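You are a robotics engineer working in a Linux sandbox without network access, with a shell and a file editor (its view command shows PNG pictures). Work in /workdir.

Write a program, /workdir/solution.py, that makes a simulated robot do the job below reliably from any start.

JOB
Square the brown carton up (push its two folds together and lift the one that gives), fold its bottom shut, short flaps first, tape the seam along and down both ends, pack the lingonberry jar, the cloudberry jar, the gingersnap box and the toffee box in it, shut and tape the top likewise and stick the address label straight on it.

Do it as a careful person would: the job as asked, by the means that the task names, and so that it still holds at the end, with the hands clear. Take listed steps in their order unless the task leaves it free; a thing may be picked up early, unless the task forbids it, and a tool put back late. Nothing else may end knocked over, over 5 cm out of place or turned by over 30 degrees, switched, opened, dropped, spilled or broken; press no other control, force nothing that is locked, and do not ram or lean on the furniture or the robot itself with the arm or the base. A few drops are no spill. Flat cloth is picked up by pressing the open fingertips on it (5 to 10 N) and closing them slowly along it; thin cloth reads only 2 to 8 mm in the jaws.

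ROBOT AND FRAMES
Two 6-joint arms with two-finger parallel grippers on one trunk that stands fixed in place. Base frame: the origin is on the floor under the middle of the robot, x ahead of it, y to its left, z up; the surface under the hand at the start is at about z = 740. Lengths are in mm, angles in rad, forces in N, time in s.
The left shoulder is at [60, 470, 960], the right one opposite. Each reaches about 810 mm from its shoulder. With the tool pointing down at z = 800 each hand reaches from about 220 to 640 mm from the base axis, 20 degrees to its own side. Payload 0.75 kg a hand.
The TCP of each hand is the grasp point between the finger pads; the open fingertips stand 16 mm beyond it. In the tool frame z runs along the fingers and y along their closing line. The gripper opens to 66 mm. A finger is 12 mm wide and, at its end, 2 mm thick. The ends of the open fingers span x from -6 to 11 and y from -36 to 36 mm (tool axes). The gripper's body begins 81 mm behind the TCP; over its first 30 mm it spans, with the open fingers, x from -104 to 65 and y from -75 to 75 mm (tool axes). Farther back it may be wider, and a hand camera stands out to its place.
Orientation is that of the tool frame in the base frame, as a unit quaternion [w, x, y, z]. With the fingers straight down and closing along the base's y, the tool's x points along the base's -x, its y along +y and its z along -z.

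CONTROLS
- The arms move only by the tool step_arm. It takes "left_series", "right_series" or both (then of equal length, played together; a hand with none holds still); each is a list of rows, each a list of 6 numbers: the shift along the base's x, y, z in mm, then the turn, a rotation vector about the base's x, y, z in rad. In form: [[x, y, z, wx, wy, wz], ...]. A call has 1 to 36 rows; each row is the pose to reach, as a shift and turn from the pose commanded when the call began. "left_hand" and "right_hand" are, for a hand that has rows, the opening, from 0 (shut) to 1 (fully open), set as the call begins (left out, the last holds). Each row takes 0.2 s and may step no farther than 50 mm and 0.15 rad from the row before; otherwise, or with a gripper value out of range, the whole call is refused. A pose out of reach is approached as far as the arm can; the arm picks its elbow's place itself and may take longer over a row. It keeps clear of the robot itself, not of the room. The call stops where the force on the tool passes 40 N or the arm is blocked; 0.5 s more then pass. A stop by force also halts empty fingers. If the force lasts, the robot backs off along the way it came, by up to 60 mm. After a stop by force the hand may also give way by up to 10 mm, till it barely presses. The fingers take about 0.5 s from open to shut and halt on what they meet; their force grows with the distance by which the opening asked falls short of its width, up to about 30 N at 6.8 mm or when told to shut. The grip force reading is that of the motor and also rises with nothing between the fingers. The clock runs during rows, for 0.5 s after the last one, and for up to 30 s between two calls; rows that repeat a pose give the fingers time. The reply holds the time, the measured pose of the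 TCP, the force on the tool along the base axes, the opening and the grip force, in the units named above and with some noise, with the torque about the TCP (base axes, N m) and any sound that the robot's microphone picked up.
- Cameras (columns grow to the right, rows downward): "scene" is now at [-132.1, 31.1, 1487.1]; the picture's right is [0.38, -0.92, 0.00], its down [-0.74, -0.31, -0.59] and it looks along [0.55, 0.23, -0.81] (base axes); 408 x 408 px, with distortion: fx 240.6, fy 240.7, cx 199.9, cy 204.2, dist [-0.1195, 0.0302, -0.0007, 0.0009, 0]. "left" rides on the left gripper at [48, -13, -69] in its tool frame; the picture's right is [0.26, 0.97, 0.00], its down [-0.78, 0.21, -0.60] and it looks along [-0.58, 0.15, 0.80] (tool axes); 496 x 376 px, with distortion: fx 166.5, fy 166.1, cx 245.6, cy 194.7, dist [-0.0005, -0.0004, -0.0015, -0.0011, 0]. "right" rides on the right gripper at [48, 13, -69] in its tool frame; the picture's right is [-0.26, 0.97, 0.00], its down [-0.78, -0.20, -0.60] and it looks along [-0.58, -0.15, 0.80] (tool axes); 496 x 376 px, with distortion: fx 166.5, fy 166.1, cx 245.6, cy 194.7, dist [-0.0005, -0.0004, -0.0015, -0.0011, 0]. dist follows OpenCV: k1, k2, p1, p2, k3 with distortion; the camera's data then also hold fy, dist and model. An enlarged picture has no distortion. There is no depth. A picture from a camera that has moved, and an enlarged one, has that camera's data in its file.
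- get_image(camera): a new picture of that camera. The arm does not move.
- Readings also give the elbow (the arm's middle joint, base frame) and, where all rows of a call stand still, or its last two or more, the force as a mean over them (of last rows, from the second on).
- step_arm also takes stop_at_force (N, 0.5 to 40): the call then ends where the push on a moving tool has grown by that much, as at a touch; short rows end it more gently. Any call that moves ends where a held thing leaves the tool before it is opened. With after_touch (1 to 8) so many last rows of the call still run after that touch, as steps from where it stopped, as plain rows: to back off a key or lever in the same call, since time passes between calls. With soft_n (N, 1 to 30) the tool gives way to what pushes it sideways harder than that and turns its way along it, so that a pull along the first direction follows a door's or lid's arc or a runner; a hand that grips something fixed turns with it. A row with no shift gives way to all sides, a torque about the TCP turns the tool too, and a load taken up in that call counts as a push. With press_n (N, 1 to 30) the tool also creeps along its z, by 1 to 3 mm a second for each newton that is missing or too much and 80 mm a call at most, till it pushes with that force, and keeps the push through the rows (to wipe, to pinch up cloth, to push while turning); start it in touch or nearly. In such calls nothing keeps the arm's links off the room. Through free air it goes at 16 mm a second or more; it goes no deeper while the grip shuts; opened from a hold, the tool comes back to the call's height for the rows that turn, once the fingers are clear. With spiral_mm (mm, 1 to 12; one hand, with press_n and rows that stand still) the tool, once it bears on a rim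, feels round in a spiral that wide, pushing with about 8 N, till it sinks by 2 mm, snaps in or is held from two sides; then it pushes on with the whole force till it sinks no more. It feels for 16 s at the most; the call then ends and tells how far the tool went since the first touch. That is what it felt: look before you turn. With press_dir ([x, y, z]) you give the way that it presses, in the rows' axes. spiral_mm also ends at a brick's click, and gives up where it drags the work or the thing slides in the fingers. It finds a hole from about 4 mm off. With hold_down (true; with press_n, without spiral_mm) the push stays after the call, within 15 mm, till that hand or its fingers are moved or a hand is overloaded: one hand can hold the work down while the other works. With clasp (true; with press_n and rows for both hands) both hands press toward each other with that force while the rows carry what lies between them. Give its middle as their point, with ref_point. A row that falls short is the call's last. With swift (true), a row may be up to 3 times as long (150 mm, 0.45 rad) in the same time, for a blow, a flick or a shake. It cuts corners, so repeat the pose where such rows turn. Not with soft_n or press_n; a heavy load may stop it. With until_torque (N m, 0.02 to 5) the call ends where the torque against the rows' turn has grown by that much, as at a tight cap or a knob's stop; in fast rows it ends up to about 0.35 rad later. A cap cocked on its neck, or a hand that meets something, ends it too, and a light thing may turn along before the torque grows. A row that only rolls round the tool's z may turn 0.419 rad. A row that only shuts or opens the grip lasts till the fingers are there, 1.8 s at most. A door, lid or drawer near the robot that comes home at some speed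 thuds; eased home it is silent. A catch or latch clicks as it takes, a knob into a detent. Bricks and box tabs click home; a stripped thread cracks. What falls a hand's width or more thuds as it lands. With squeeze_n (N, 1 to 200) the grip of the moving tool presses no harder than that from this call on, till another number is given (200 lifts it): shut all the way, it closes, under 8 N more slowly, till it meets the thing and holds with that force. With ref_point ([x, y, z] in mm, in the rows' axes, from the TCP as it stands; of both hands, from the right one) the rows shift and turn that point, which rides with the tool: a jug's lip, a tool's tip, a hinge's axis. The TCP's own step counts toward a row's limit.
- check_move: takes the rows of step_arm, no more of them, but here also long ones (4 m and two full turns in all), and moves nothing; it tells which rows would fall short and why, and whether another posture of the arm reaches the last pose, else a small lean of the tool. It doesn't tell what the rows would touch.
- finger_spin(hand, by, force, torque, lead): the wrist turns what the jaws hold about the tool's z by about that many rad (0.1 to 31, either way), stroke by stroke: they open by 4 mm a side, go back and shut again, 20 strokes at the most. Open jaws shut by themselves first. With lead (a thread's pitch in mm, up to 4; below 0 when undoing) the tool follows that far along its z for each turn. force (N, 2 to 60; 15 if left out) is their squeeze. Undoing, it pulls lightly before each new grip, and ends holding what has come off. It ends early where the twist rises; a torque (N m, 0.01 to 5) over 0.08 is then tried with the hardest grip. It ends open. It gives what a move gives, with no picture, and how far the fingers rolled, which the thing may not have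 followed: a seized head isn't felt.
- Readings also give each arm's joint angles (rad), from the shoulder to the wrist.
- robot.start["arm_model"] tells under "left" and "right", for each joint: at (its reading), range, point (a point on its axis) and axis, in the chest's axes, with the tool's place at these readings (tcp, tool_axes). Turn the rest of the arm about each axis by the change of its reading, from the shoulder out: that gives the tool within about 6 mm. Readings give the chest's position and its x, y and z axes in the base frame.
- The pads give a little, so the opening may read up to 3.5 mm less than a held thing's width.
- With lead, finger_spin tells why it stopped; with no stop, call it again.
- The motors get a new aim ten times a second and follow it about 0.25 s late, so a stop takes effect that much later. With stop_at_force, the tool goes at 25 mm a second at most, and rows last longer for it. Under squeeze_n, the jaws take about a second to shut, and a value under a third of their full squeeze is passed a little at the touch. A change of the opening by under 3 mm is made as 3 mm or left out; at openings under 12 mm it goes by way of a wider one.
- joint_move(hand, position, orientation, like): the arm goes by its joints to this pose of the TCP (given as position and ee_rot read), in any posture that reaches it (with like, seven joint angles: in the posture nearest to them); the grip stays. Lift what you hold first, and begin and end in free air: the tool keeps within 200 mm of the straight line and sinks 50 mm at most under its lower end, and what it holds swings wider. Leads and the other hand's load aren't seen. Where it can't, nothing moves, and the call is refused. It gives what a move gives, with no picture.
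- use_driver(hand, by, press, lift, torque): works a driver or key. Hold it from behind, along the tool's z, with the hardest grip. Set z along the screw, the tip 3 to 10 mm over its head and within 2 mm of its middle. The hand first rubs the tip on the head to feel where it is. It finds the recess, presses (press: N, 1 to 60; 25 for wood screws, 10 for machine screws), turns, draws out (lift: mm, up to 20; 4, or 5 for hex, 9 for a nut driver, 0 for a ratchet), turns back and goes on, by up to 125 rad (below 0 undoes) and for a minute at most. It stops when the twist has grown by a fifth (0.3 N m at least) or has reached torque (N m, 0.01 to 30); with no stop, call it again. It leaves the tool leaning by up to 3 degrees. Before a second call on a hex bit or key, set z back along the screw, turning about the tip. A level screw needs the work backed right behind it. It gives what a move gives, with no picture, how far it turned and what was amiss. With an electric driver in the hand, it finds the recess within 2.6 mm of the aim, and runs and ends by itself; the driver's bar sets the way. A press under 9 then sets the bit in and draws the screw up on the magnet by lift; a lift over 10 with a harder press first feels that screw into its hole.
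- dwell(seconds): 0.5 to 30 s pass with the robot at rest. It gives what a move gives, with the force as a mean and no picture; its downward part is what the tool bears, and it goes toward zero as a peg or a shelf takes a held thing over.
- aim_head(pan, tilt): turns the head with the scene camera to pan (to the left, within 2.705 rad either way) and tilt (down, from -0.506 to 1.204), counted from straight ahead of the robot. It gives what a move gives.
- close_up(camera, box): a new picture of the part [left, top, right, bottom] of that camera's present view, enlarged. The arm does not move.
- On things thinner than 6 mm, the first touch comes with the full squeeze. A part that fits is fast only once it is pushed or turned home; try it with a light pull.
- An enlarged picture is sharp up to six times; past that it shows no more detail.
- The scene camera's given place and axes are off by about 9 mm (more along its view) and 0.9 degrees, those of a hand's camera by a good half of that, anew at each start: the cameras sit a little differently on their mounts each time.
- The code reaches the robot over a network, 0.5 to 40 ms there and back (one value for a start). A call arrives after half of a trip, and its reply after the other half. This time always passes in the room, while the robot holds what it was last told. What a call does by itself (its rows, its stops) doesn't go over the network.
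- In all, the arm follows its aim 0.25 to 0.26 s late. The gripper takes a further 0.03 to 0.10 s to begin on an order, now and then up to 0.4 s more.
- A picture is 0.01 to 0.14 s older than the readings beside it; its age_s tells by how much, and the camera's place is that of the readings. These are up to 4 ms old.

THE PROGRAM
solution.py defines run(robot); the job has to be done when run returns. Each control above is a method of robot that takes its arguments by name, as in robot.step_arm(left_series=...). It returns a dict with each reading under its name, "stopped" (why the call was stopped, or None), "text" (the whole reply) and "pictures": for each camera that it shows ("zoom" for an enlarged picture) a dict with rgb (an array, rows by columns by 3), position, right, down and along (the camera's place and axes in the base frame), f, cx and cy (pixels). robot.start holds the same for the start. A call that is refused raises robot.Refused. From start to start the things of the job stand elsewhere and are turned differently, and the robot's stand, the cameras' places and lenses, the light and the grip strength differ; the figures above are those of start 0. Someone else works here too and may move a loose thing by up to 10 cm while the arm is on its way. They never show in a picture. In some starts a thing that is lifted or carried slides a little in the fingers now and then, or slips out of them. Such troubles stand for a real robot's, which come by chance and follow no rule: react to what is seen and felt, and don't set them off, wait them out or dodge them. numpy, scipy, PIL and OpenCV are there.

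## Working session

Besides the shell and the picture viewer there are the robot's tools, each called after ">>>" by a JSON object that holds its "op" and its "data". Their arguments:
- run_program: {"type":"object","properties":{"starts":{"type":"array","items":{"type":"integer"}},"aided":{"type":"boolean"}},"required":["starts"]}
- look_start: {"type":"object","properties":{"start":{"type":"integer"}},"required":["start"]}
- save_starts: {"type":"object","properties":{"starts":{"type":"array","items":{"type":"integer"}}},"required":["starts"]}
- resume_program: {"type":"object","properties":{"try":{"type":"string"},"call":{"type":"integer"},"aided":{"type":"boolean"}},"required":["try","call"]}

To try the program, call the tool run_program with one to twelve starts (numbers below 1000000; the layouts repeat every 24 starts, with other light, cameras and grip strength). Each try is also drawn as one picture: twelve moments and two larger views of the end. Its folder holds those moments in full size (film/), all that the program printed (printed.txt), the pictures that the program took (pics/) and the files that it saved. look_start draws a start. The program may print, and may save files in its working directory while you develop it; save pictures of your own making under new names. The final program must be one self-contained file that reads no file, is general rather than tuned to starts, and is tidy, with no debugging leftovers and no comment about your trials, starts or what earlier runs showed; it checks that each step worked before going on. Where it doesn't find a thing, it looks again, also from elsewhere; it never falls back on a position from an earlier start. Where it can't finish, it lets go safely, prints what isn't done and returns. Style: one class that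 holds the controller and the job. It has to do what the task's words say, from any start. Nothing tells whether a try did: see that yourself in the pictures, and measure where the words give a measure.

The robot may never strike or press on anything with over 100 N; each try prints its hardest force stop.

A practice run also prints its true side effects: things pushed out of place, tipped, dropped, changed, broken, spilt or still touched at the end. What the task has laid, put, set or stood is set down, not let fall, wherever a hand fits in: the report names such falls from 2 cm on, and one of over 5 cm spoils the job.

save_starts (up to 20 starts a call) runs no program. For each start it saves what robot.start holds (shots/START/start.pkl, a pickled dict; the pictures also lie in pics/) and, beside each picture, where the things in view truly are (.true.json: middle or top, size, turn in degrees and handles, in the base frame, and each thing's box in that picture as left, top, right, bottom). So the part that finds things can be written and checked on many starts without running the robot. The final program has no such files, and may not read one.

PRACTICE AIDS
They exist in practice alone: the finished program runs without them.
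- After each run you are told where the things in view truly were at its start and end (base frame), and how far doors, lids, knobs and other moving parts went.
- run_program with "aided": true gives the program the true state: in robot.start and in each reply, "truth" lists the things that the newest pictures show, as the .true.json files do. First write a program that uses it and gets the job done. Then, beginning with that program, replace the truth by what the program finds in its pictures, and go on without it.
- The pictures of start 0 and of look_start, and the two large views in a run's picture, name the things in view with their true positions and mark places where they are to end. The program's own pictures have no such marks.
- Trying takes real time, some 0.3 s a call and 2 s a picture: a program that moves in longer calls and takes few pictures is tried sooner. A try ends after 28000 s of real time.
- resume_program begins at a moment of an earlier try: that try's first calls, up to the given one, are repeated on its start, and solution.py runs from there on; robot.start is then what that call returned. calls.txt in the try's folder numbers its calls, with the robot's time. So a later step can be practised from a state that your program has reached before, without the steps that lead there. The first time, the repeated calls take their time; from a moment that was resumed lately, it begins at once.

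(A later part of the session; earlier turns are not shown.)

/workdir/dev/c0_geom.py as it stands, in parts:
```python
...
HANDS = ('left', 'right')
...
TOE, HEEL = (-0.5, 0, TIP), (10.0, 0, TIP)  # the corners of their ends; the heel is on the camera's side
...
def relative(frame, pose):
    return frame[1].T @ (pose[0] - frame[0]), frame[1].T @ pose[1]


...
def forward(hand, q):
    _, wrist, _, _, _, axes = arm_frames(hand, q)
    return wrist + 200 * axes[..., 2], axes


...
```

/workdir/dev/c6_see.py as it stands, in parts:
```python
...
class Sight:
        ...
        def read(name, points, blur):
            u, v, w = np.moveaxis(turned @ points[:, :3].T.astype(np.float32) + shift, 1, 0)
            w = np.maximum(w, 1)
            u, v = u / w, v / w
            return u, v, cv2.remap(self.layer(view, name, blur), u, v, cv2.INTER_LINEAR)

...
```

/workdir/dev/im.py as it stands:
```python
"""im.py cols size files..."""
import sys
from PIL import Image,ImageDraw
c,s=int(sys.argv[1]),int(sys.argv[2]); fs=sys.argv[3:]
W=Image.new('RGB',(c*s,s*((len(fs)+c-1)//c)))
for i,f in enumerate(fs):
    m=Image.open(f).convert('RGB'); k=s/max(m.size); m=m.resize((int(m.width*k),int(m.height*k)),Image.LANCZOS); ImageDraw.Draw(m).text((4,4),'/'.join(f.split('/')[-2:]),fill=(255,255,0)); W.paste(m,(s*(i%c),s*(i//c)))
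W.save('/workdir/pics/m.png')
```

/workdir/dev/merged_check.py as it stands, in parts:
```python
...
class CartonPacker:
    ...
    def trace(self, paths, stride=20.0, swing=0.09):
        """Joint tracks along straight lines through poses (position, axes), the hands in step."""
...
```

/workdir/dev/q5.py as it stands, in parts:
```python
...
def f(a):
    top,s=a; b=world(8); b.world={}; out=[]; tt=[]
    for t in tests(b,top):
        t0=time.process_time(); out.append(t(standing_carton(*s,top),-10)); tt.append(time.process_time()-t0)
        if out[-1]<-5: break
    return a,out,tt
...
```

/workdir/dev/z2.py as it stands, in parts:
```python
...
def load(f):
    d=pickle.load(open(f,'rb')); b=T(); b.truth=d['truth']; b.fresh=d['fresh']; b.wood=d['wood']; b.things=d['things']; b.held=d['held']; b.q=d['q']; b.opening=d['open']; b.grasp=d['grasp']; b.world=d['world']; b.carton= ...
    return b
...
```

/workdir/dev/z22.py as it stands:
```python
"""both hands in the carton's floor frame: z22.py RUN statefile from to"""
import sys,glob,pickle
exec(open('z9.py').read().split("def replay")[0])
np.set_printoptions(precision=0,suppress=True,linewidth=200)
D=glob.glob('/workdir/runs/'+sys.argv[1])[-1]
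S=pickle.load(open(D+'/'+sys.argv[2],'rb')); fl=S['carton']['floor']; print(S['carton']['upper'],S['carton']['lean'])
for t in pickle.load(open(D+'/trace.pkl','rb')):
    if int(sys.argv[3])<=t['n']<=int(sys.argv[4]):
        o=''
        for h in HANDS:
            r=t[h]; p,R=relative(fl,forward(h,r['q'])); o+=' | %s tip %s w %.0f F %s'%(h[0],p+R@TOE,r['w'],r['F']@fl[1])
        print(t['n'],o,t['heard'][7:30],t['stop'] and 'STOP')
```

View /workdir/runs/134_start269/film.png

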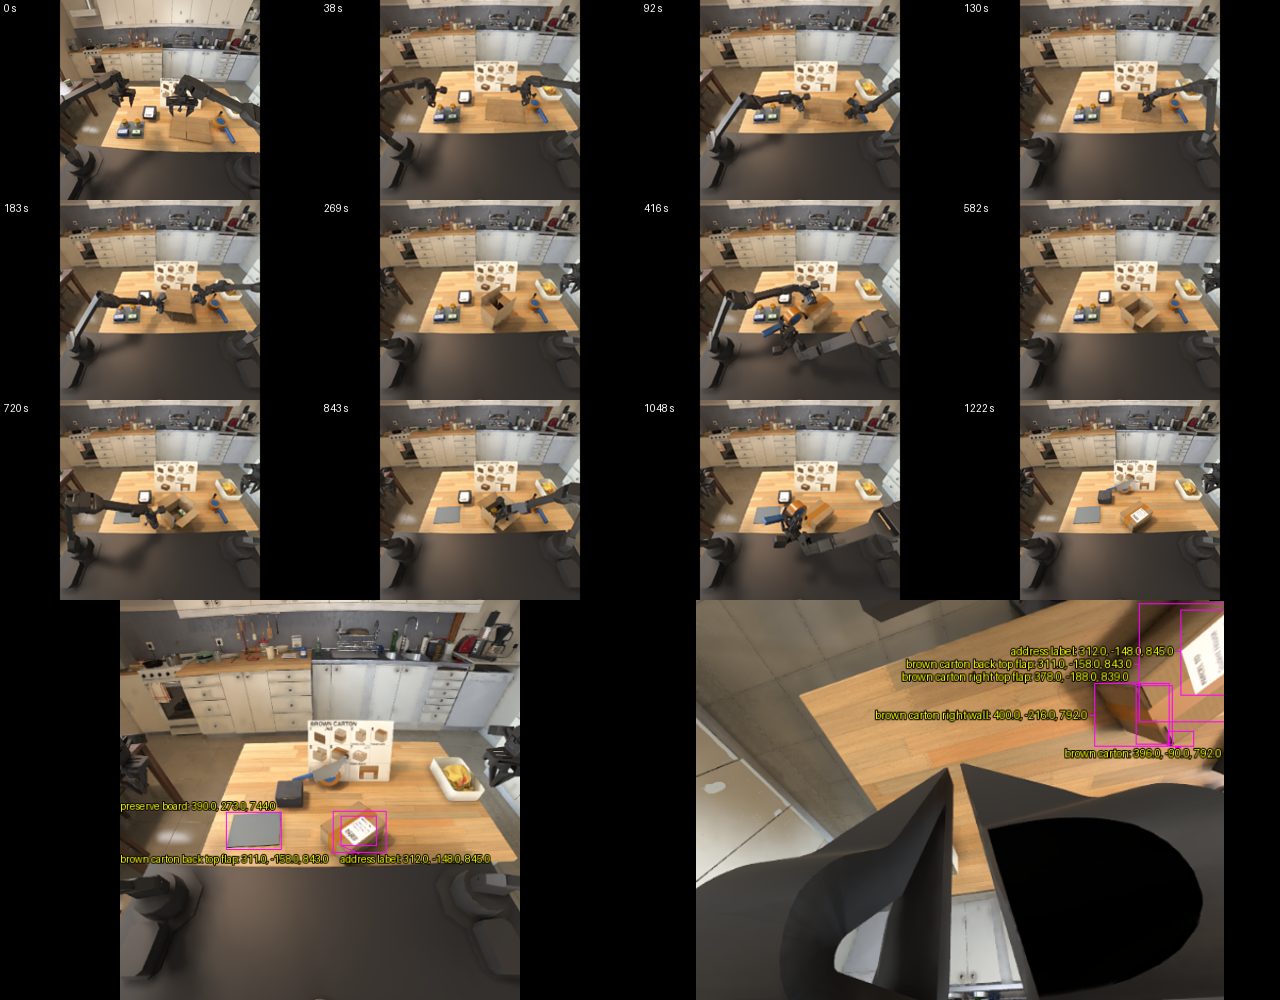

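```bash
cd /workdir/dev; P=../runs/134_start269/pics; python3 im.py 4 420 $P/586_right.png $P/622_right.png $P/636_right.png $P/642_zoom.png; sed -n 293,336p c5_job.py; sed -n 384,474p c5_job.py; sed -n 158,173p c8_look.py; sed -n '/== 5[0-9][0-9] tape/,/STOP 584/p' ../runs/134_start269/log.txt | cut -c1-150
```

```text
    def take_gun(self):
        self.see('gun')
        _, paths, starts = self.pick('take the tape gun', self.gun_ways(self.things['gun']), 45, without=('gun',), bends={'right': 1}, enough=5)
        self.begin(starts, 45)
        path = paths['right']
        self.come_down('right', 'gun', path[1])
        self.grip({'right': 0}, 5)
        if abs(self.width('right') - HANDLE) > 4:
            raise Failed('the hand has not got the tape gun by its handle')
        self.places.setdefault('gun', self.things['gun'])
        self.follow({'right': path[2:-1]}, stride=10, swing=0.06)
        del self.world['gun']
        self.set_grasp(GUN_GRASP)
        self.opening['right'] = HANDLE
        self.follow({'right': path[-1:]}, stride=12)

    def hang_gun(self):
        """A gun that has swivelled swings back where it hangs from fingers that point a little upward."""
        ways = ((None, {'right': [(vec(x, -400, z), tool(heading, -22)) for z in (1100, 1105)]}) for heading in (80, 60, 100) for x in (420, 480))
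        self.travel(self.pick('let the tape gun hang', ways, HANDLE, bends={'right': 1})[2], pace=0.6)
        self.call('dwell', seconds=3)
        self.see_grasp()

    def put_gun_back(self, aside=None):
        """It is laid down the way it was taken up, so that its nose is on the table before the hand gets steep."""
        def way():
            self.see_grasp()
            if swivel_of(self.grasp) > 30:
                self.hang_gun()
            return self.pick('put the tape gun back', self.gun_ways_back(aside or self.places['gun']), 45, bends={'right': 1}, held={'right': []}, enough=5)

        self.travel(way()[2], pace=0.6)
        place, paths, starts = way()
        self.travel(starts, pace=0.6)
        path = paths['right']
        self.follow({'right': path[1:2]}, stride=10)
        self.set_grasp(None)
        self.set_thing('gun', place)
        self.follow({'right': path[2:-1]}, stride=8, swing=0.06)
        self.grip({'right': 45}, 4)
        self.follow({'right': path[-1:]}, stride=12)
        self.park('right')
        self.see('gun')

    def roller(self):
        """The roller's middle in the carton's floor frame, as the arm's readings have it."""
        return relative(self.carton['floor'], within(within(self.pose('right'), self.grasp), (ROLLER, np.eye(3))))[0]

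    def guide(self, *stations, force=0.0, **options):
        """Take the roller through stations (way, lean, off), pressing it on with about this force, and keep it to the seam.
        Pressed on, the gun swivels in the jaws till the roller lies flat, which then runs in line with the TCP."""
        poses = [self.at_seam(self.grasp, self.carton['top'], *s, self.steer, self.tilt) for s in stations]
        normal = outline(self.carton['top'], stations[-1][0])[1]
        self.push['right'] = self.grasp[0] + self.grasp[1] @ ROLLER, -force * normal @ poses[-1][1]
        self.work([{'right': pose} for pose in poses], **options)
        stray = relative(self.carton['floor'], self.pose('right'))[0][1] - poses[-1][0][1] + self.steer if force > 6 else self.roller()[1]
        self.steer = np.clip(self.steer - 0.8 * stray, -12, 12)
        if self.width('right') < HANDLE - 8:
            raise Failed('the tape gun has slipped out')

    def stick(self, way, lean, most):
        """Press the roller on till the tape is heard to take, or with the most force: the force, and whether it was heard."""
        self.guide((way, lean, 8), stride=10, rest=1)
        self.guide((way, lean, 0), stride=3, rest=1)
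        taken = 'rip' in self.heard()
        for force in np.arange(2.5, most + 0.1, 2.5):
            self.guide((way, lean, 0), force=force, rest=2)
            if 'rip' in self.heard() or (taken and force >= 5):
                return force, True
        return most, False

    def roll_on(self, force, *stations):
        """Roll the tape on through stations (way, lean), pressing harder where it isn't heard to run."""
        silent = 0
        for station in stations:
            self.guide((*station, 0), force=force, stride=6)
            silent = 0 if 'rip' in self.heard() else silent + 1
            if silent > 1:
                raise Failed('the tape does not run')
            force += 4 * silent
        return force

    def hold_down(self, hold, opening):
        """The left fingers come down to both sides of the gap between the long flaps, and press them shut."""
        (x, y, *axes), top, flaps = hold, self.carton['top'], self.carton['upper'][::2]
        gap, clear = 35 * (sin(flaps[0]) - sin(flaps[1])), max(10, 70 * cos(min(flaps)))
        above, *way = [self.on_top(top, z, x, y + aside, *axes) for z, aside in ((clear + 18, gap), (clear - 2, gap), (clear / 2, gap), (-5, 0))]
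        self.travel({'left': self.posture('left', within(self.carton['floor'], above))}, {'left': opening})
        self.work([{'left': pose} for pose in way], stride=9)
        self.bear({'left': -20 * UP})

    def let_go(self):
        self.bear({'left': None})
        self.rise(['left'], 40, 9)
        self.set_carton(self.with_flaps(90, LONG + SHORT))
        self.park('left')

    def tape(self):
        """One strip: up the right end, along the seam and down the left end, while the left hand holds the carton."""
        before, top, shut = self.carton, self.carton['top'], self.with_flaps(90, LONG + SHORT)
        self.take_gun()
        self.see_grasp()
        (lean, hold), _, starts = self.pick('tape the right end', self.first_end_ways(shut, self.grasp), {'left': 66, 'right': HANDLE},
                                            carton_boxes(shut), bends=TAPING)
        self.travel({'right': starts['right']}, pace=0.6)
        self.confirm_carton()
        self.hold_down(hold, 66)
        self.see_grasp(True)
        self.steer = self.tilt = 0.0
        force, taken = self.stick(FIRST, lean, 15)
        if not taken:
            self.guide((FIRST, lean, 25), stride=8)
            raise Failed('the tape does not take')
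        self.guide((FIRST - 12, lean, 0), force=force + 2, stride=6)
        self.guide((FIRST - 14, lean, 8), (112, lean, 14), stride=6)
        self.stick(130, lean, 12.5)
        self.guide((128, lean, 12), (110, 0.7 * lean, 16), (92, -10, 16), stride=8)
        force = self.roll_on(self.stick(92, -10, 20)[0] + 5, (68, -5), (44, 0), (20, 0))
        self.let_go()
        self.roll_on(force, (-3, 5), (-26, 10), (-49, 10), (-72, 10), (-95, 10))
        _, lean, self.tilt, hold = self.last_end_way(self.carton, self.grasp, self.obstacles('carton'))
        self.steer = 0.0
        self.guide((-95, 15, 11), (-111, 35, 12), (-125, 78, 12), (-134, 78, 12), stride=7)
        self.hold_down(hold, HOLDING)
        self.see_grasp()
        with contextlib.suppress(Failed):       # how far down the tape has come is seen afterwards
            self.roll_on(self.stick(-134, 78, 15)[0] + 2.5, (-151, (78 + lean) / 2), (LAST, lean))
        self.guide((LAST, lean, 16), stride=5)
        self.let_go()
        self.work([{'right': self.cutting(self.grasp, top)}], stride=10)
        self.put_gun_back()
        self.see_carton(before, flaps=LONG)
        if self.is_taped():
            self.taped.add(top)

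    def see_grasp(self, from_head=False):
        """See how the tape gun lies in the hand."""
        if self.width('right') < HANDLE - 8:
            raise Failed('the tape gun has slipped out')
        gun, back = within(self.pose('right'), self.grasp), relative(self.PINCH, (np.zeros(3), np.eye(3)))
        view, edges = self.look_by('right'), moved(back, self.GUN_EDGES)
        points = moved(gun, self.GUN_EDGES)[:, :3]
        shown = (project(view, points).min(axis=1) > 5) & ((points - view['position']) @ view['along'] > 10)
        sights = [(view, (edges[shown], {}))] + ([(self.look(gun[0], 400), (edges, {}))] if from_head else [])
        for swing in (20, 50):
            score, frame = self.align(sights, within(gun, self.PINCH), (16, 10), swing)
            self.note_grasp(score, relative(self.pose('right'), within(frame, back)), view)
            if score > 0.38:
                return self.set_grasp(relative(self.pose('right'), within(frame, back)))
        return None

== 510 tape 916s cpu 42
511    see15 gun 0.90 [ 419. -510.] [-0.  2.  0.] 0 tilt 0
514    confirm gun 0.39 [ 419. -511.] [-1.  2.  0.] 0 tilt 0
517    confirm gun 0.27 [ 419. -511.] [-1.  1.  0.] 0 tilt 0
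523   grasp 0.68 turn -3 err [ 3. -4.  3.] w 21.9
533   grasp 0.45 turn -2 err [-2. -0.  2.] w 21.9
567   grasp 0.66 turn -2 err [ 1. -7.  1.] w 21.9
  >> 574 heard: snap, rip
  >> 579 heard: snap
580   grasp 0.26 turn -23 err [ -8. -29.  66.] w 23.5
580   grasp 0.30 turn 40 err [ -31.  -29. -115.] w 23.5
STOP 584 stopped in row 1 (right hand): the held thing left the tool; the commanded pose is now the
```

View /workdir/pics/m.png

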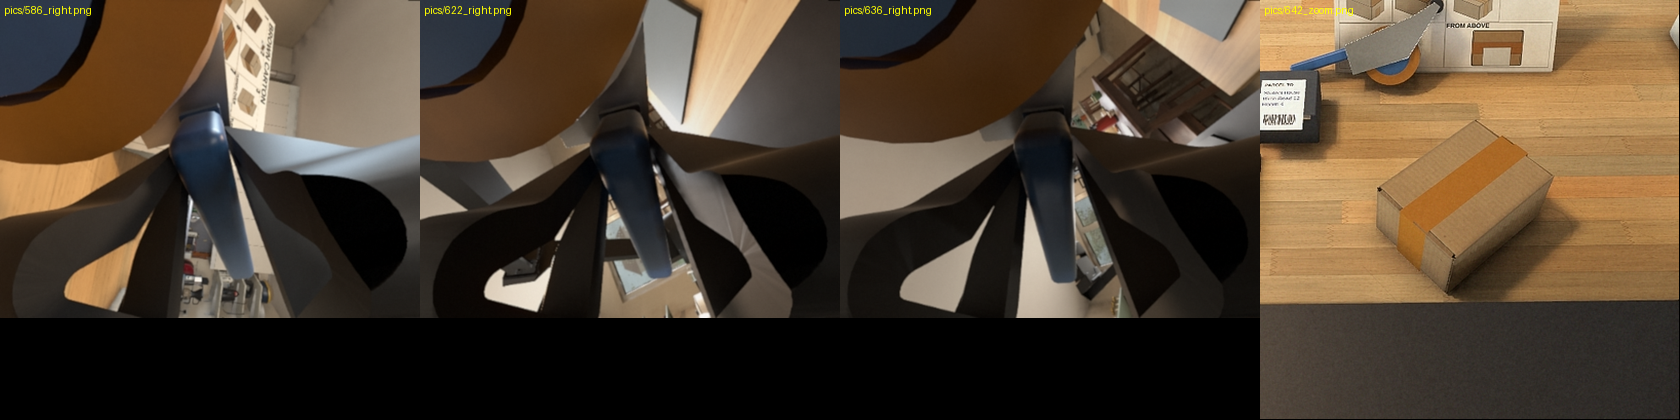

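```bash
cd /workdir/dev; python3 z22.py 134_start275 at078.pkl 96 115 | cut -c1-130; python3 z22.py 134_start275 at117.pkl 134 156 | cut -c1-130;  python3 z22.py 134_start275 at175.pkl 192 214 | cut -c1-130; sed -n 90,95p c8_look.py; sed -n 7,11p c8_look.py
```

```text
[-6. -1.  3.  2.] 2.7761720099389966
96  | l tip [-107.    5.    6.] w 0 F [-9. -8.  1.] | r tip [238.   2.   7.] w 0 F [ 9. -7.  5.]  None
97  | l tip [-109.    6.    6.] w 0 F [-9. -8.  3.] | r tip [236.   3.   9.] w 0 F [ 9. -1. -6.]  None
98  | l tip [-112.    7.    6.] w 0 F [-9. -7.  2.] | r tip [233.   2.  11.] w 0 F [ 9. -1. -8.]  None
99  | l tip [-113.    9.    6.] w 0 F [-9. -5.  2.] | r tip [230.   2.  12.] w 0 F [12. -2. -8.]  None
100  | l tip [-115.   10.    6.] w 0 F [-11.  -4.   4.] | r tip [228.   2.  12.] w 0 F [13. -3. -8.]  None
101  | l tip [-118.   12.    6.] w 0 F [-11.  -4.   3.] | r tip [226.   2.  13.] w 0 F [15. -3. -8.]  None
102  | l tip [-120.   13.    6.] w 0 F [-13.  -3.   4.] | r tip [223.   1.  14.] w 0 F [17. -3. -7.]  None
103  | l tip [-122.   14.    6.] w 0 F [-14.  -3.   4.] | r tip [221.   1.  15.] w 0 F [18. -3. -7.]  None
104  | l tip [-124.   15.    6.] w 0 F [-14.  -2.   5.] | r tip [219.   1.  16.] w 0 F [20. -3. -8.]  None
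105  | l tip [-126.   16.    6.] w 0 F [-15.  -3.   4.] | r tip [216.   1.  18.] w 0 F [21. -4. -7.]  None
106  | l tip [-129.   18.    5.] w 0 F [-15.  -1.   3.] | r tip [214.   0.  18.] w 0 F [22. -4. -7.]  None
107  | l tip [-130.   19.    5.] w 0 F [-18.  -5.   6.] | r tip [211.   0.  20.] w 0 F [24. -4. -7.]  None
108  | l tip [-131.   20.    6.] w 0 F [-18.  -3.   4.] | r tip [210.   2.  21.] w 0 F [21. -3. -6.]  None
109  | l tip [-125.   17.    6.] w 0 F [-2. 15. -5.] | r tip [205.   2.  80.] w 0 F [10. -1. -7.]  None
111  | l tip [-116.   -0.    5.] w 0 F [11. 20. -6.] | r tip [253.   2.  11.] w 0 F [-3.  7. -9.]  None
112  | l tip [-119.    1.   61.] w 0 F [-0. -2. -7.] | r tip [255.   2.  70.] w 0 F [ 0. -4. -8.]  None
113  | l tip [-592. -328.  329.] w 0 F [-5.  9.  5.] | r tip [254.   2.  71.] w 0 F [ 1.  1. -8.]  None
114  | l tip [-592. -328.  328.] w 0 F [-5. 10.  4.] | r tip [286. 129. 109.] w 0 F [ 1. -1. -5.]  None
115  | l tip [-592. -328.  328.] w 0 F [-5.  8.  4.] | r tip [403. 226. 216.] w 0 F [ 0.  0. -6.]  None
[-8.  2.  5.  3.] 5.445980526754755
134  | l tip [-112.   25.    7.] w 0 F [ 2.  4. -5.] | r tip [253.  23.   5.] w 0 F [-3.  4. -6.]  None
135  | l tip [-100.   27.    5.] w 0 F [-11. -23.   6.] | r tip [253.  22.   5.] w 0 F [-1.  3. -6.]  None
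136  | l tip [-99.  27.   6.] w 0 F [-2. -3. -0.] | r tip [243.  24.   5.] w 0 F [ 7. -2.  6.]  STOP
137  | l tip [-100.   30.   12.] w 0 F [-3. -4. -0.] | r tip [233.  29.   7.] w 0 F [ 5. -4. -0.]  None
138  | l tip [-102.   32.   12.] w 0 F [-3. -4.  1.] | r tip [230.  30.   7.] w 0 F [ 7. -7.  5.]  None
139  | l tip [-103.   33.   13.] w 0 F [-3. -4. -1.] | r tip [228.  30.   6.] w 0 F [ 9. -7.  5.]  None
140  | l tip [-106.   35.   13.] w 0 F [-5. -3.  0.] | r tip [226.  30.   7.] w 0 F [ 8. -3.  2.]  None
141  | l tip [-100.   32.   15.] w 0 F [ -5. -10.   1.] | r tip [219.  32.  10.] w 0 F [ 2. -2. -6.]  None
142  | l tip [-100.   33.   16.] w 0 F [-4. -9.  1.] | r tip [217.  30.   7.] w 0 F [ 5. -5.  6.]  None
143  | l tip [-100.   33.   16.] w 0 F [-4. -7.  1.] | r tip [214.  29.   7.] w 0 F [ 5. -6.  6.]  None
144  | l tip [-100.   33.   16.] w 0 F [-4. -6.  1.] | r tip [212.  31.   7.] w 0 F [ 5. -7.  6.]  None
145  | l tip [-101.   34.   16.] w 0 F [-4. -5.  2.] | r tip [209.  31.   7.] w 0 F [ 7. -6.  5.]  None
146  | l tip [-101.   34.   16.] w 0 F [-4. -4.  2.] | r tip [206.  31.   6.] w 0 F [ 7. -7.  6.]  None
147  | l tip [-101.   33.   16.] w 0 F [-2. -5.  2.] | r tip [204.  31.   6.] w 0 F [ 7. -5.  4.]  None
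148  | l tip [-101.   33.   16.] w 0 F [-2. -3.  1.] | r tip [203.  32.   6.] w 0 F [ 9. -4.  5.]  None
149  | l tip [-101.   33.   16.] w 0 F [-3. -3.  2.] | r tip [200.  32.   5.] w 0 F [12. -5.  6.]  None
150  | l tip [-102.   35.   17.] w 0 F [-4. -3.  2.] | r tip [197.  33.   5.] w 0 F [12. -5.  5.]  None
151  | l tip [-103.   35.   17.] w 0 F [-3. -1.  3.] | r tip [195.  33.   5.] w 0 F [10. -2. -4.]  None
152  | l tip [-97.  32.  21.] w 0 F [12. 26. -7.] | r tip [196.  32.  86.] w 0 F [-0. -2. -6.]  None
154  | l tip [-97.  32.  21.] w 0 F [11. 24. -6.] | r tip [197.  31. 114.] w 0 F [-1. -2. -8.]  None
155  | l tip [-113.   33.   22.] w 0 F [ 9. 22. -8.] | r tip [209.  29. 103.] w 0 F [-2.  1.  5.]  None
156  | l tip [-113.   33.   82.] w 0 F [-1. -2. -7.] | r tip [211.  31. 161.] w 0 F [-1. -1. -8.]  None
[-7.  1.  5.  3.] 4.8143766287210505
192  | l tip [-103.    3.    5.] w 0 F [-14. -20.   8.] | r tip [252.  -0.   7.] w 0 F [ 2. -4.  3.]  None
193  | l tip [-105.    5.    6.] w 0 F [-8. -8.  2.] | r tip [237.   0.   6.] w 0 F [ 9. -7.  7.]  None
194  | l tip [-109.    7.    5.] w 0 F [-9. -7.  3.] | r tip [234.   1.   8.] w 0 F [ 9. -3. -6.]  None
195  | l tip [-111.    8.    5.] w 0 F [-8. -3.  3.] | r tip [232.   3.  10.] w 0 F [12. -3. -6.]  None
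196  | l tip [-113.   10.    4.] w 0 F [-9. -2.  2.] | r tip [230.   2.  11.] w 0 F [12. -0. -8.]  None
197  | l tip [-115.   11.    5.] w 0 F [-9. -1.  3.] | r tip [228.   2.  13.] w 0 F [13. -1. -6.]  None
198  | l tip [-117.   13.    5.] w 0 F [-10.  -1.   4.] | r tip [225.   2.  14.] w 0 F [14. -1. -7.]  None
199  | l tip [-118.   13.    5.] w 0 F [-11.  -0.   3.] | r tip [223.   2.  15.] w 0 F [17. -4. -6.]  None
200  | l tip [-121.   15.    5.] w 0 F [-13.   0.   5.] | r tip [221.   1.  16.] w 0 F [19. -4. -7.]  None
201  | l tip [-123.   17.    5.] w 0 F [-13.   1.   5.] | r tip [219.   1.  17.] w 0 F [20. -4. -6.]  None
202  | l tip [-125.   18.    6.] w 0 F [-14.   1.   4.] | r tip [216.   2.  19.] w 0 F [22. -5. -6.]  None
203  | l tip [-128.   20.    6.] w 0 F [-15.   1.   4.] | r tip [214.   2.  20.] w 0 F [23. -3. -2.]  None
204  | l tip [-129.   20.    6.] w 0 F [-16.   1.   5.] | r tip [211.   3.  22.] w 0 F [26. -5. -5.]  None
205  | l tip [-132.   22.    6.] w 0 F [-16.   1.   5.] | r tip [209.   2.  22.] w 0 F [27. -4. -4.]  None
206  | l tip [-133.   23.    5.] w 0 F [-16.   1.   4.] | r tip [207.   3.  23.] w 0 F [25. -3. -3.]  None
207  | l tip [-116.   12.    6.] w 0 F [ 4. 22. -4.] | r tip [202.   1.  81.] w 0 F [ 6. -3. -6.]  None
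209  | l tip [-108.    6.    8.] w 0 F [ 5. 19. -8.] | r tip [169.   2. 123.] w 0 F [ 3. -1. -7.]  None
210  | l tip [-120.    2.   18.] w 0 F [  0.  25. -23.] | r tip [ 51.   7. 137.] w 0 F [18. -4. 12.]  None
211  | l tip [-125.    6.   25.] w 0 F [1. 0. 1.] | r tip [ 51.  12. 139.] w 0 F [1. 3. 2.]  STOP
212  | l tip [-99.   7.  31.] w 0 F [-5. -9.  1.] | r tip [ 97.   1. 150.] w 0 F [-7.  6. -4.]  None
213  | l tip [-113.    7.   30.] w 0 F [  7.  15. -10.] | r tip [117.  -0. 154.] w 0 F [-7.  7. -4.]  None
214  | l tip [-599. -312.  349.] w 0 F [-5.  9.  6.] | r tip [118.  -1. 153.] w 0 F [-5.  4. -6.]  None
    def has_opened(self):
        view = self.look(self.carton['frame'][0], 450)
        scores = [(self.carton_fit(view, changed(self.carton, lean=lean), (50, 15), 10) or (0,))[0] for lean in (30, 35, 40)]
        self.note_opened(view, scores)
        return max(scores) > 0.41

def leaning(carton):
    """What may have become of a carton that was to be squared up."""
    return [changed(carton, lean=lean) for lean in (2, 20, 35, 50, 65, 88)]
```

```bash
cd /workdir/dev; P=../runs/134_start275/pics; ls $P | grep -v json | sort -n | awk -F_ '$1>85 && $1<260' | tr '\n' ' '; cd ..; grep -c "opened" runs/1[23]*/log.txt | awk -F: '{c[$2]++} END{for(k in c) print k, c[k]}'; grep -h "opened" runs/12[369]*/log.txt runs/13[24]*/log.txt | awk '{gsub(/[\[\],]/," "); if ($3+0>$4+0-0.05 && $3+0>$5+0-0.05) print}' | cut -c1-100
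```

```text
094_zoom.png 100_zoom.png 130_zoom.png 138_zoom.png 144_zoom.png 178_zoom.png 187_zoom.png 189_zoom.png 202_zoom.png 208_zoom.png 238_zoom.png 249_zoom.png 250_zoom.png 258_zoom.png 259_zoom.png 0 6
1 45
2 5
3 2
6 1
80   opened  0.23  0.2  0.18   err  -4. -1.  1 tilt 0 lean 2  0. 0. 0. 0. 
76   opened  0.14  0.17  0.17   err  -4.  5.  -1 tilt 0 lean 2  0. 0. 0. 0. 
98   opened  0.27  0.22  0.21   err  20. -3.  2 tilt 8 lean 12  0. 0. 0. 0. 
125   opened  0.2  0.19  0.18   err  0. 1.  -0 tilt 0 lean 2  0. 0. 0. 0. 
159   opened  0.24  0.2  0.2   err  22. -5.  2 tilt 12 lean 2  0. 0. 0. 0. 
197   opened  0.26  0.22  0.21   err  21. -5.  2 tilt 8 lean 12  0. 0. 0. 0. 
248   opened  0.25  0.23  0.21   err  23. -7.  3 tilt 9 lean 11  0. 0. 0. 0. 
281   opened  0.28  0.24  0.23   err  22. -7.  2 tilt 8 lean 13  0. 0. 0. 0. 
88   opened  0.23  0.23  0.21   err  10. -2.  1 tilt 14 lean 2  0. 0. 0. 0. 
123   opened  0.25  0.23  0.24   err   4. -2.  0 tilt 14 lean 2  0. 0. 0. 0. 
73   opened  0.29  0.24  0.23   err   20. -15.  2 tilt 13 lean 2  0. 0. 0. 0. 
76   opened  0.29  0.25  0.23   err   20. -14.  4 tilt 13 lean 2  0. 0. 0. 0. 
110   opened  0.35  0.25  0.22   err  21.  2.  3 tilt 5 lean 21  0. 0. 0. 0. 
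153   opened  0.21  0.17  0.18   err  41. -1.  -1 tilt 0 lean 5  0. 0. 0. 0. 
```

```bash
cd /workdir/dev; P=../runs/134_start275; ls $P/film; python3 - <<'EOF'
import pickle
for t in pickle.load(open('/workdir/runs/134_start275/trace.pkl','rb')):
    if 205<=t['n']<=213: print(t['n'],t['t'])
EOF
python3 im.py 3 520 $P/pics/130_zoom.png $P/pics/178_zoom.png $P/pics/238_zoom.png
```

```text
00_0s.png
01_17s.png
02_38s.png
03_64s.png
04_83s.png
05_129s.png
06_164s.png
07_196s.png
08_231s.png
09_275s.png
10_323s.png
11_381s.png
205 317.3
206 320.8
207 323.3
209 326.0
210 332.2
211 333.6
212 337.3
213 338.0
```

View /workdir/pics/m.png

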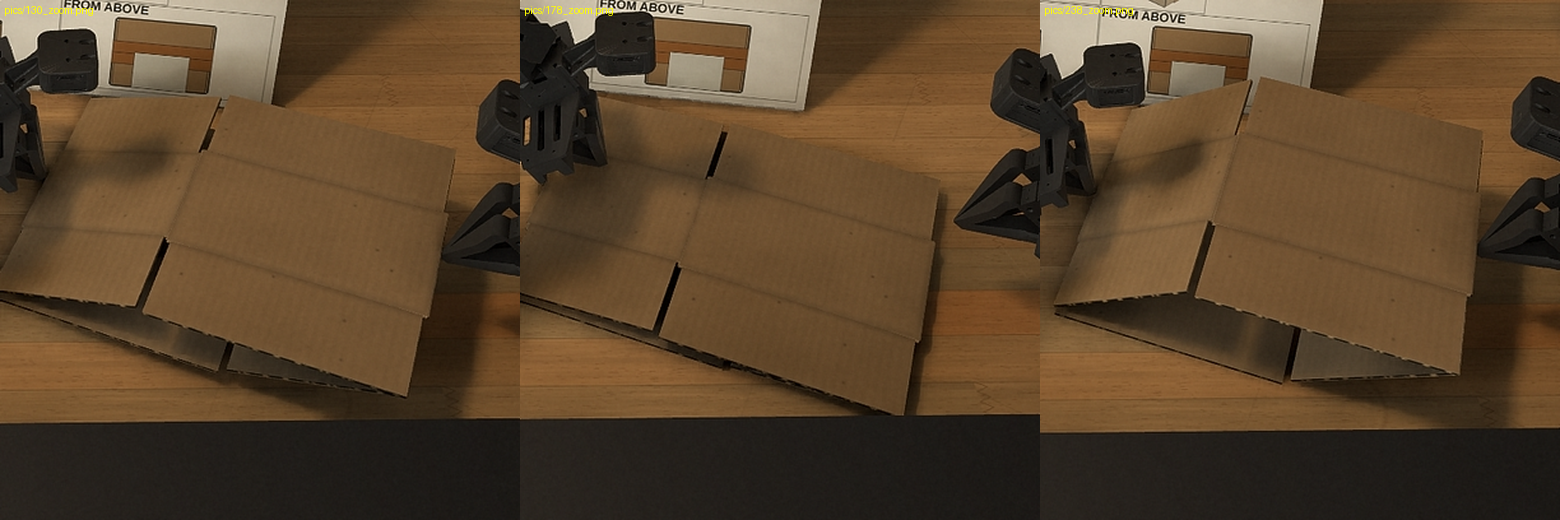

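```bash
cd /workdir/dev; cat > z28.py <<'EOF'
import sys,glob,pickle,re
exec(open('z9.py').read().split("def replay")[0])
np.set_printoptions(precision=0,suppress=True,linewidth=200)
rows=[]
for D in sorted(sum([glob.glob('/workdir/runs/'+g) for g in sys.argv[1:]],[])):
    try: T={t['n']:t for t in pickle.load(open(D+'/trace.pkl','rb'))}
    except Exception: continue
    for m in re.finditer(r'^(\d+)   opened (\[.*?\])  err (\[.*?\]) (\S+) tilt (\d+) lean (\d+)',open(D+'/log.txt').read(),re.M):
        n=int(m[1]); fl=T[n-1]['floor']
        def tips(k):
            o=[]
            for h in HANDS:
                p,R=relative(fl,forward(h,T[k][h]['q'])); o.append(p+R@TOE)
            return o
        a,b=tips(n-1); c,d=tips(n+1); e,f=tips(n+2); a0,b0=tips(n-2)
        rows.append((int(m[6]),'%s lean %2s tilt %2s reach %3.0f  before l %4.0f r %3.0f | l %s r %s | l %s r %s | l %s r %s'%(D[-12:],m[6],m[5],np.linalg.norm(a-b),a0[0],b0[0],a[::2],b[::2],c[::2],d[::2],e[::2],f[::2])))
for r in sorted(rows)[::1]: print(r[1])
EOF
python3 z28.py '129_*' '13[24]_*' '126_start22[23]'; sed -n 98,102p c4_shape.py; grep -n "def tool" -A6 c0_geom.py
```

```text
134_start269 lean  2 tilt 13 reach 334  before l -124 r 216 | l [-114.   10.] r [212.  82.] | l [-113.   12.] r [253.  11.] | l [-118.   65.] r [255.  71.]
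134_start275 lean  5 tilt  0 reach 300  before l -103 r 195 | l [-97.  21.] r [196.  86.] | l [-97.  21.] r [197. 114.] | l [-113.   22.] r [209. 103.]
134_start275 lean 21 tilt  5 reach 339  before l -131 r 210 | l [-125.    6.] r [205.  80.] | l [-116.    5.] r [253.  11.] | l [-119.   61.] r [255.  70.]
134_start323 lean 34 tilt  0 reach 329  before l -131 r 210 | l [-117.    7.] r [203.  82.] | l [-107.    8.] r [168. 124.] | l [-105.   39.] r [ 49. 134.]
129_start207 lean 35 tilt  0 reach 326  before l -102 r 236 | l [-94.   5.] r [222.  83.] | l [-53.   7.] r [223. 124.] | l [-22.  42.] r [132. 136.]
129_start227 lean 35 tilt  1 reach 329  before l -122 r 220 | l [-114.    6.] r [206.  84.] | l [-107.    8.] r [171. 126.] | l [-102.   42.] r [ 50. 136.]
129_start251 lean 35 tilt  1 reach 329  before l -121 r 220 | l [-114.    6.] r [206.  82.] | l [-105.    8.] r [170. 125.] | l [-104.   42.] r [ 51. 133.]
132_start242 lean 35 tilt  0 reach 329  before l -124 r 218 | l [-110.    5.] r [209.  82.] | l [-81.   7.] r [196. 124.] | l [-62.  44.] r [ 95. 133.]
132_start248 lean 35 tilt  1 reach 328  before l -112 r 229 | l [-103.    4.] r [215.  83.] | l [-57.   6.] r [219. 124.] | l [-25.  42.] r [132. 134.]
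132_start258 lean 35 tilt  1 reach 329  before l -116 r 226 | l [-109.    5.] r [210.  82.] | l [-79.   7.] r [196. 124.] | l [-61.  41.] r [ 94. 133.]
134_start269 lean 35 tilt  1 reach 329  before l -123 r 218 | l [-110.    4.] r [209.  81.] | l [-79.   7.] r [197. 122.] | l [-61.  44.] r [ 95. 132.]
134_start299 lean 35 tilt  1 reach 329  before l -123 r 218 | l [-114.    5.] r [206.  82.] | l [-106.    6.] r [170. 124.] | l [-104.   43.] r [ 48. 133.]
129_start204 lean 36 tilt  1 reach 324  before l -105 r 234 | l [-100.    4.] r [214.  82.] | l [-76.   6.] r [198. 124.] | l [-57.  45.] r [ 95. 136.]
129_start205 lean 36 tilt  0 reach 325  before l -103 r 234 | l [-100.    4.] r [215.  85.] | l [-76.   5.] r [199. 123.] | l [-59.  42.] r [ 94. 133.]
129_start206 lean 36 tilt  1 reach 324  before l -105 r 232 | l [-102.    5.] r [212.  85.] | l [-76.   6.] r [201. 125.] | l [-59.  41.] r [ 95. 137.]
129_start208 lean 36 tilt  0 reach 325  before l -103 r 235 | l [-98.   2.] r [216.  84.] | l [-76.   3.] r [200. 124.] | l [-59.  42.] r [ 94. 133.]
129_start228 lean 36 tilt  1 reach 325  before l -104 r 235 | l [-103.    5.] r [213.  83.] | l [-75.   7.] r [200. 123.] | l [-58.  44.] r [ 95. 133.]
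129_start231 lean 36 tilt  0 reach 326  before l -105 r 235 | l [-100.    4.] r [216.  85.] | l [-77.   5.] r [201. 124.] | l [-61.  43.] r [ 94. 134.]
129_start233 lean 36 tilt  0 reach 326  before l -104 r 234 | l [-103.    5.] r [213.  85.] | l [-103.    7.] r [172. 124.] | l [-104.   44.] r [ 49. 133.]
129_start257 lean 36 tilt  0 reach 326  before l -103 r 235 | l [-104.    7.] r [213.  85.] | l [-102.    8.] r [172. 124.] | l [-104.   42.] r [ 49. 133.]
132_start240 lean 36 tilt  0 reach 325  before l -102 r 236 | l [-101.    6.] r [215.  83.] | l [-75.   7.] r [201. 123.] | l [-57.  43.] r [ 97. 135.]
132_start254 lean 36 tilt  1 reach 325  before l -108 r 229 | l [-102.    6.] r [213.  83.] | l [-77.   7.] r [201. 124.] | l [-58.  45.] r [ 94. 137.]
132_start262 lean 36 tilt  1 reach 327  before l -115 r 225 | l [-105.    2.] r [211.  85.] | l [-79.   3.] r [199. 124.] | l [-59.  44.] r [ 94. 137.]
126_start223 lean 37 tilt  0 reach 328  before l -104 r 238 | l [-100.    9.] r [219.  86.] | l [-73.  19.] r [201. 125.] | l [-57.  44.] r [ 93. 132.]
129_start232 lean 37 tilt  0 reach 326  before l -103 r 234 | l [-99.   1.] r [216.  86.] | l [-76.   3.] r [200. 125.] | l [-60.  40.] r [ 96. 132.]
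132_start244 lean 37 tilt  1 reach 326  before l -103 r 237 | l [-100.    4.] r [215.  85.] | l [-78.   6.] r [201. 125.] | l [-59.  45.] r [ 94. 138.]
132_start246 lean 37 tilt  1 reach 331  before l -112 r 231 | l [-106.    7.] r [215.  86.] | l [-78.  10.] r [198. 126.] | l [-60.  41.] r [ 96. 132.]
132_start253 lean 37 tilt  0 reach 326  before l -103 r 235 | l [-100.    4.] r [216.  86.] | l [-76.   5.] r [199. 124.] | l [-59.  40.] r [ 94. 133.]
132_start256 lean 37 tilt  0 reach 324  before l -103 r 233 | l [-98.   3.] r [215.  86.] | l [-75.   4.] r [199. 125.] | l [-59.  41.] r [ 93. 134.]
132_start260 lean 37 tilt  0 reach 327  before l -110 r 231 | l [-106.    7.] r [212.  85.] | l [-77.  10.] r [198. 126.] | l [-61.  40.] r [ 96. 134.]
134_start275 lean 37 tilt  0 reach 327  before l -133 r 207 | l [-116.    6.] r [202.  81.] | l [-108.    8.] r [169. 123.] | l [-120.   18.] r [ 51. 137.]
126_start222 lean 38 tilt  0 reach 328  before l -102 r 240 | l [-99.   6.] r [219.  88.] | l [-75.  11.] r [201. 127.] | l [-59.  40.] r [ 94. 135.]
132_start250 lean 38 tilt  1 reach 326  before l  -99 r 239 | l [-100.    1.] r [214.  88.] | l [-100.    3.] r [172. 126.] | l [-103.   38.] r [ 52. 133.]
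def facing(hand, dip, skew=0.0, roll=0.0):
    """Tool axes, in the carton's floor frame, of a hand that points at the carton from its own end."""
    return tool(90 + 90 * SIDE[hand] + skew, dip, roll)


90:def tool(heading, dip=90.0, roll=0.0):
91-    """Tool axes for fingers that point along a heading, `dip` degrees below level.
92-    At roll 0 the jaws close sideways and the hand's camera is underneath."""
93-    return rz(heading) @ ry(dip - 90) @ DOWN @ rz(roll)
94-
95-
96-def reaching(point, axes, spot):
```

```bash
cd /workdir/dev; sed -n 217,226p c4_shape.py; grep -n "FLAT" c*.py | cut -c1-170; sed -n 526,531p c4_shape.py; grep -h -B1 "== .* square_up" ../runs/129_*/log.txt ../runs/13[24]_*/log.txt | grep -o "lean [0-9]* \[[^|]*| err.*lean [0-9]*" | awk '{print $2, $NF}' | sort | uniq -c; sed -n 52,73p c8_look.py
```

```text
    @staticmethod
    def ways_of_each(carton, keys, poses):
        """For each hand its variants: poses(hand, *key) in the carton's floor frame, entered from above."""
        def ways(hand):
            for key in keys[hand]:
                path = [within(carton['floor'], p) for p in poses(hand, *key)]
                yield key, [raised(path[0], 55), *path]
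        return {h: ways(h) for h in keys}

c4_shape.py:15:FLAT = 12.0                                 # the lean up to which the carton counts as flat
c5_job.py:98:        shove = self.squaring()[1] if lean < FLAT else 0
c5_job.py:101:        if lean >= FLAT:
c5_job.py:678:            if lean < FLAT and not self.tries['move_gun_aside', top] and gaps(span([self.carton['frame']], self.carton), self.world['gun'])[0] < 9:
c5_job.py:680:            if lean < FLAT and self.astray(self.squaring()[0], 'drag'):
    def sliding_room(self, flat, goal):
        """The room to drag the flat carton to a goal; it needn't keep farther from anything than it is now."""
        points = span([between(flat['frame'], goal['frame'], t) for t in np.linspace(0, 1, 6)], flat)
        rooms = (gaps(points, boxes) for boxes in {**self.world, 'carton': self.BODY}.values())
        return min(room.min() + max(0, 10 - room[0]) for room in rooms)

      3 1 2
     20 2 2
      1 20 20
      4 3 2
      1 5 4
      1 5 5
    def see_carton(self, *others, flaps=()):
        """Find the carton, which is about as it is thought to be but for the flaps named, or else as in one of the other guesses."""
        guesses, screens, best = [self.carton, *others], self.screens(), (0.35, None)
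        for width, reach, swing in ((450, 40, 12), (800, 170, 40), (1300, 400, 90)):
            view, found = self.look(guesses[0]['frame'][0], width), []
            for guess in guesses:
                found.append(self.fit_carton(view, guess, reach, swing, open_flaps(guess, flaps), screens))
                if found[-1][0] > 0.5:
                    break
            score, carton = max(found, key=lambda f: f[0])
            moved_by = np.linalg.norm(carton['frame'][0] - guesses[0]['frame'][0])
            if width > 450 or moved_by > 70:
                score, carton = self.fit_carton(self.look(carton['frame'][0], 450), carton, 15, 5, open_flaps(carton, flaps), screens)
            self.note_carton(width, score, carton, found)
            if gaps(carton['frame'][0][None, None], self.obstacles('carton', 'board', 'gun', *ITEMS))[0] > 45:
                best = max(best, (score - 0.06 * (moved_by > 200), carton), key=lambda f: f[0])
            if best[0] > (0.45 if moved_by < 15 else 0.48):
                break
        if best[1] is None:
            raise Failed('the carton is not to be seen')
        self.set_carton(changed(best[1], lean=max(best[1]['lean'], 1.5)))
```

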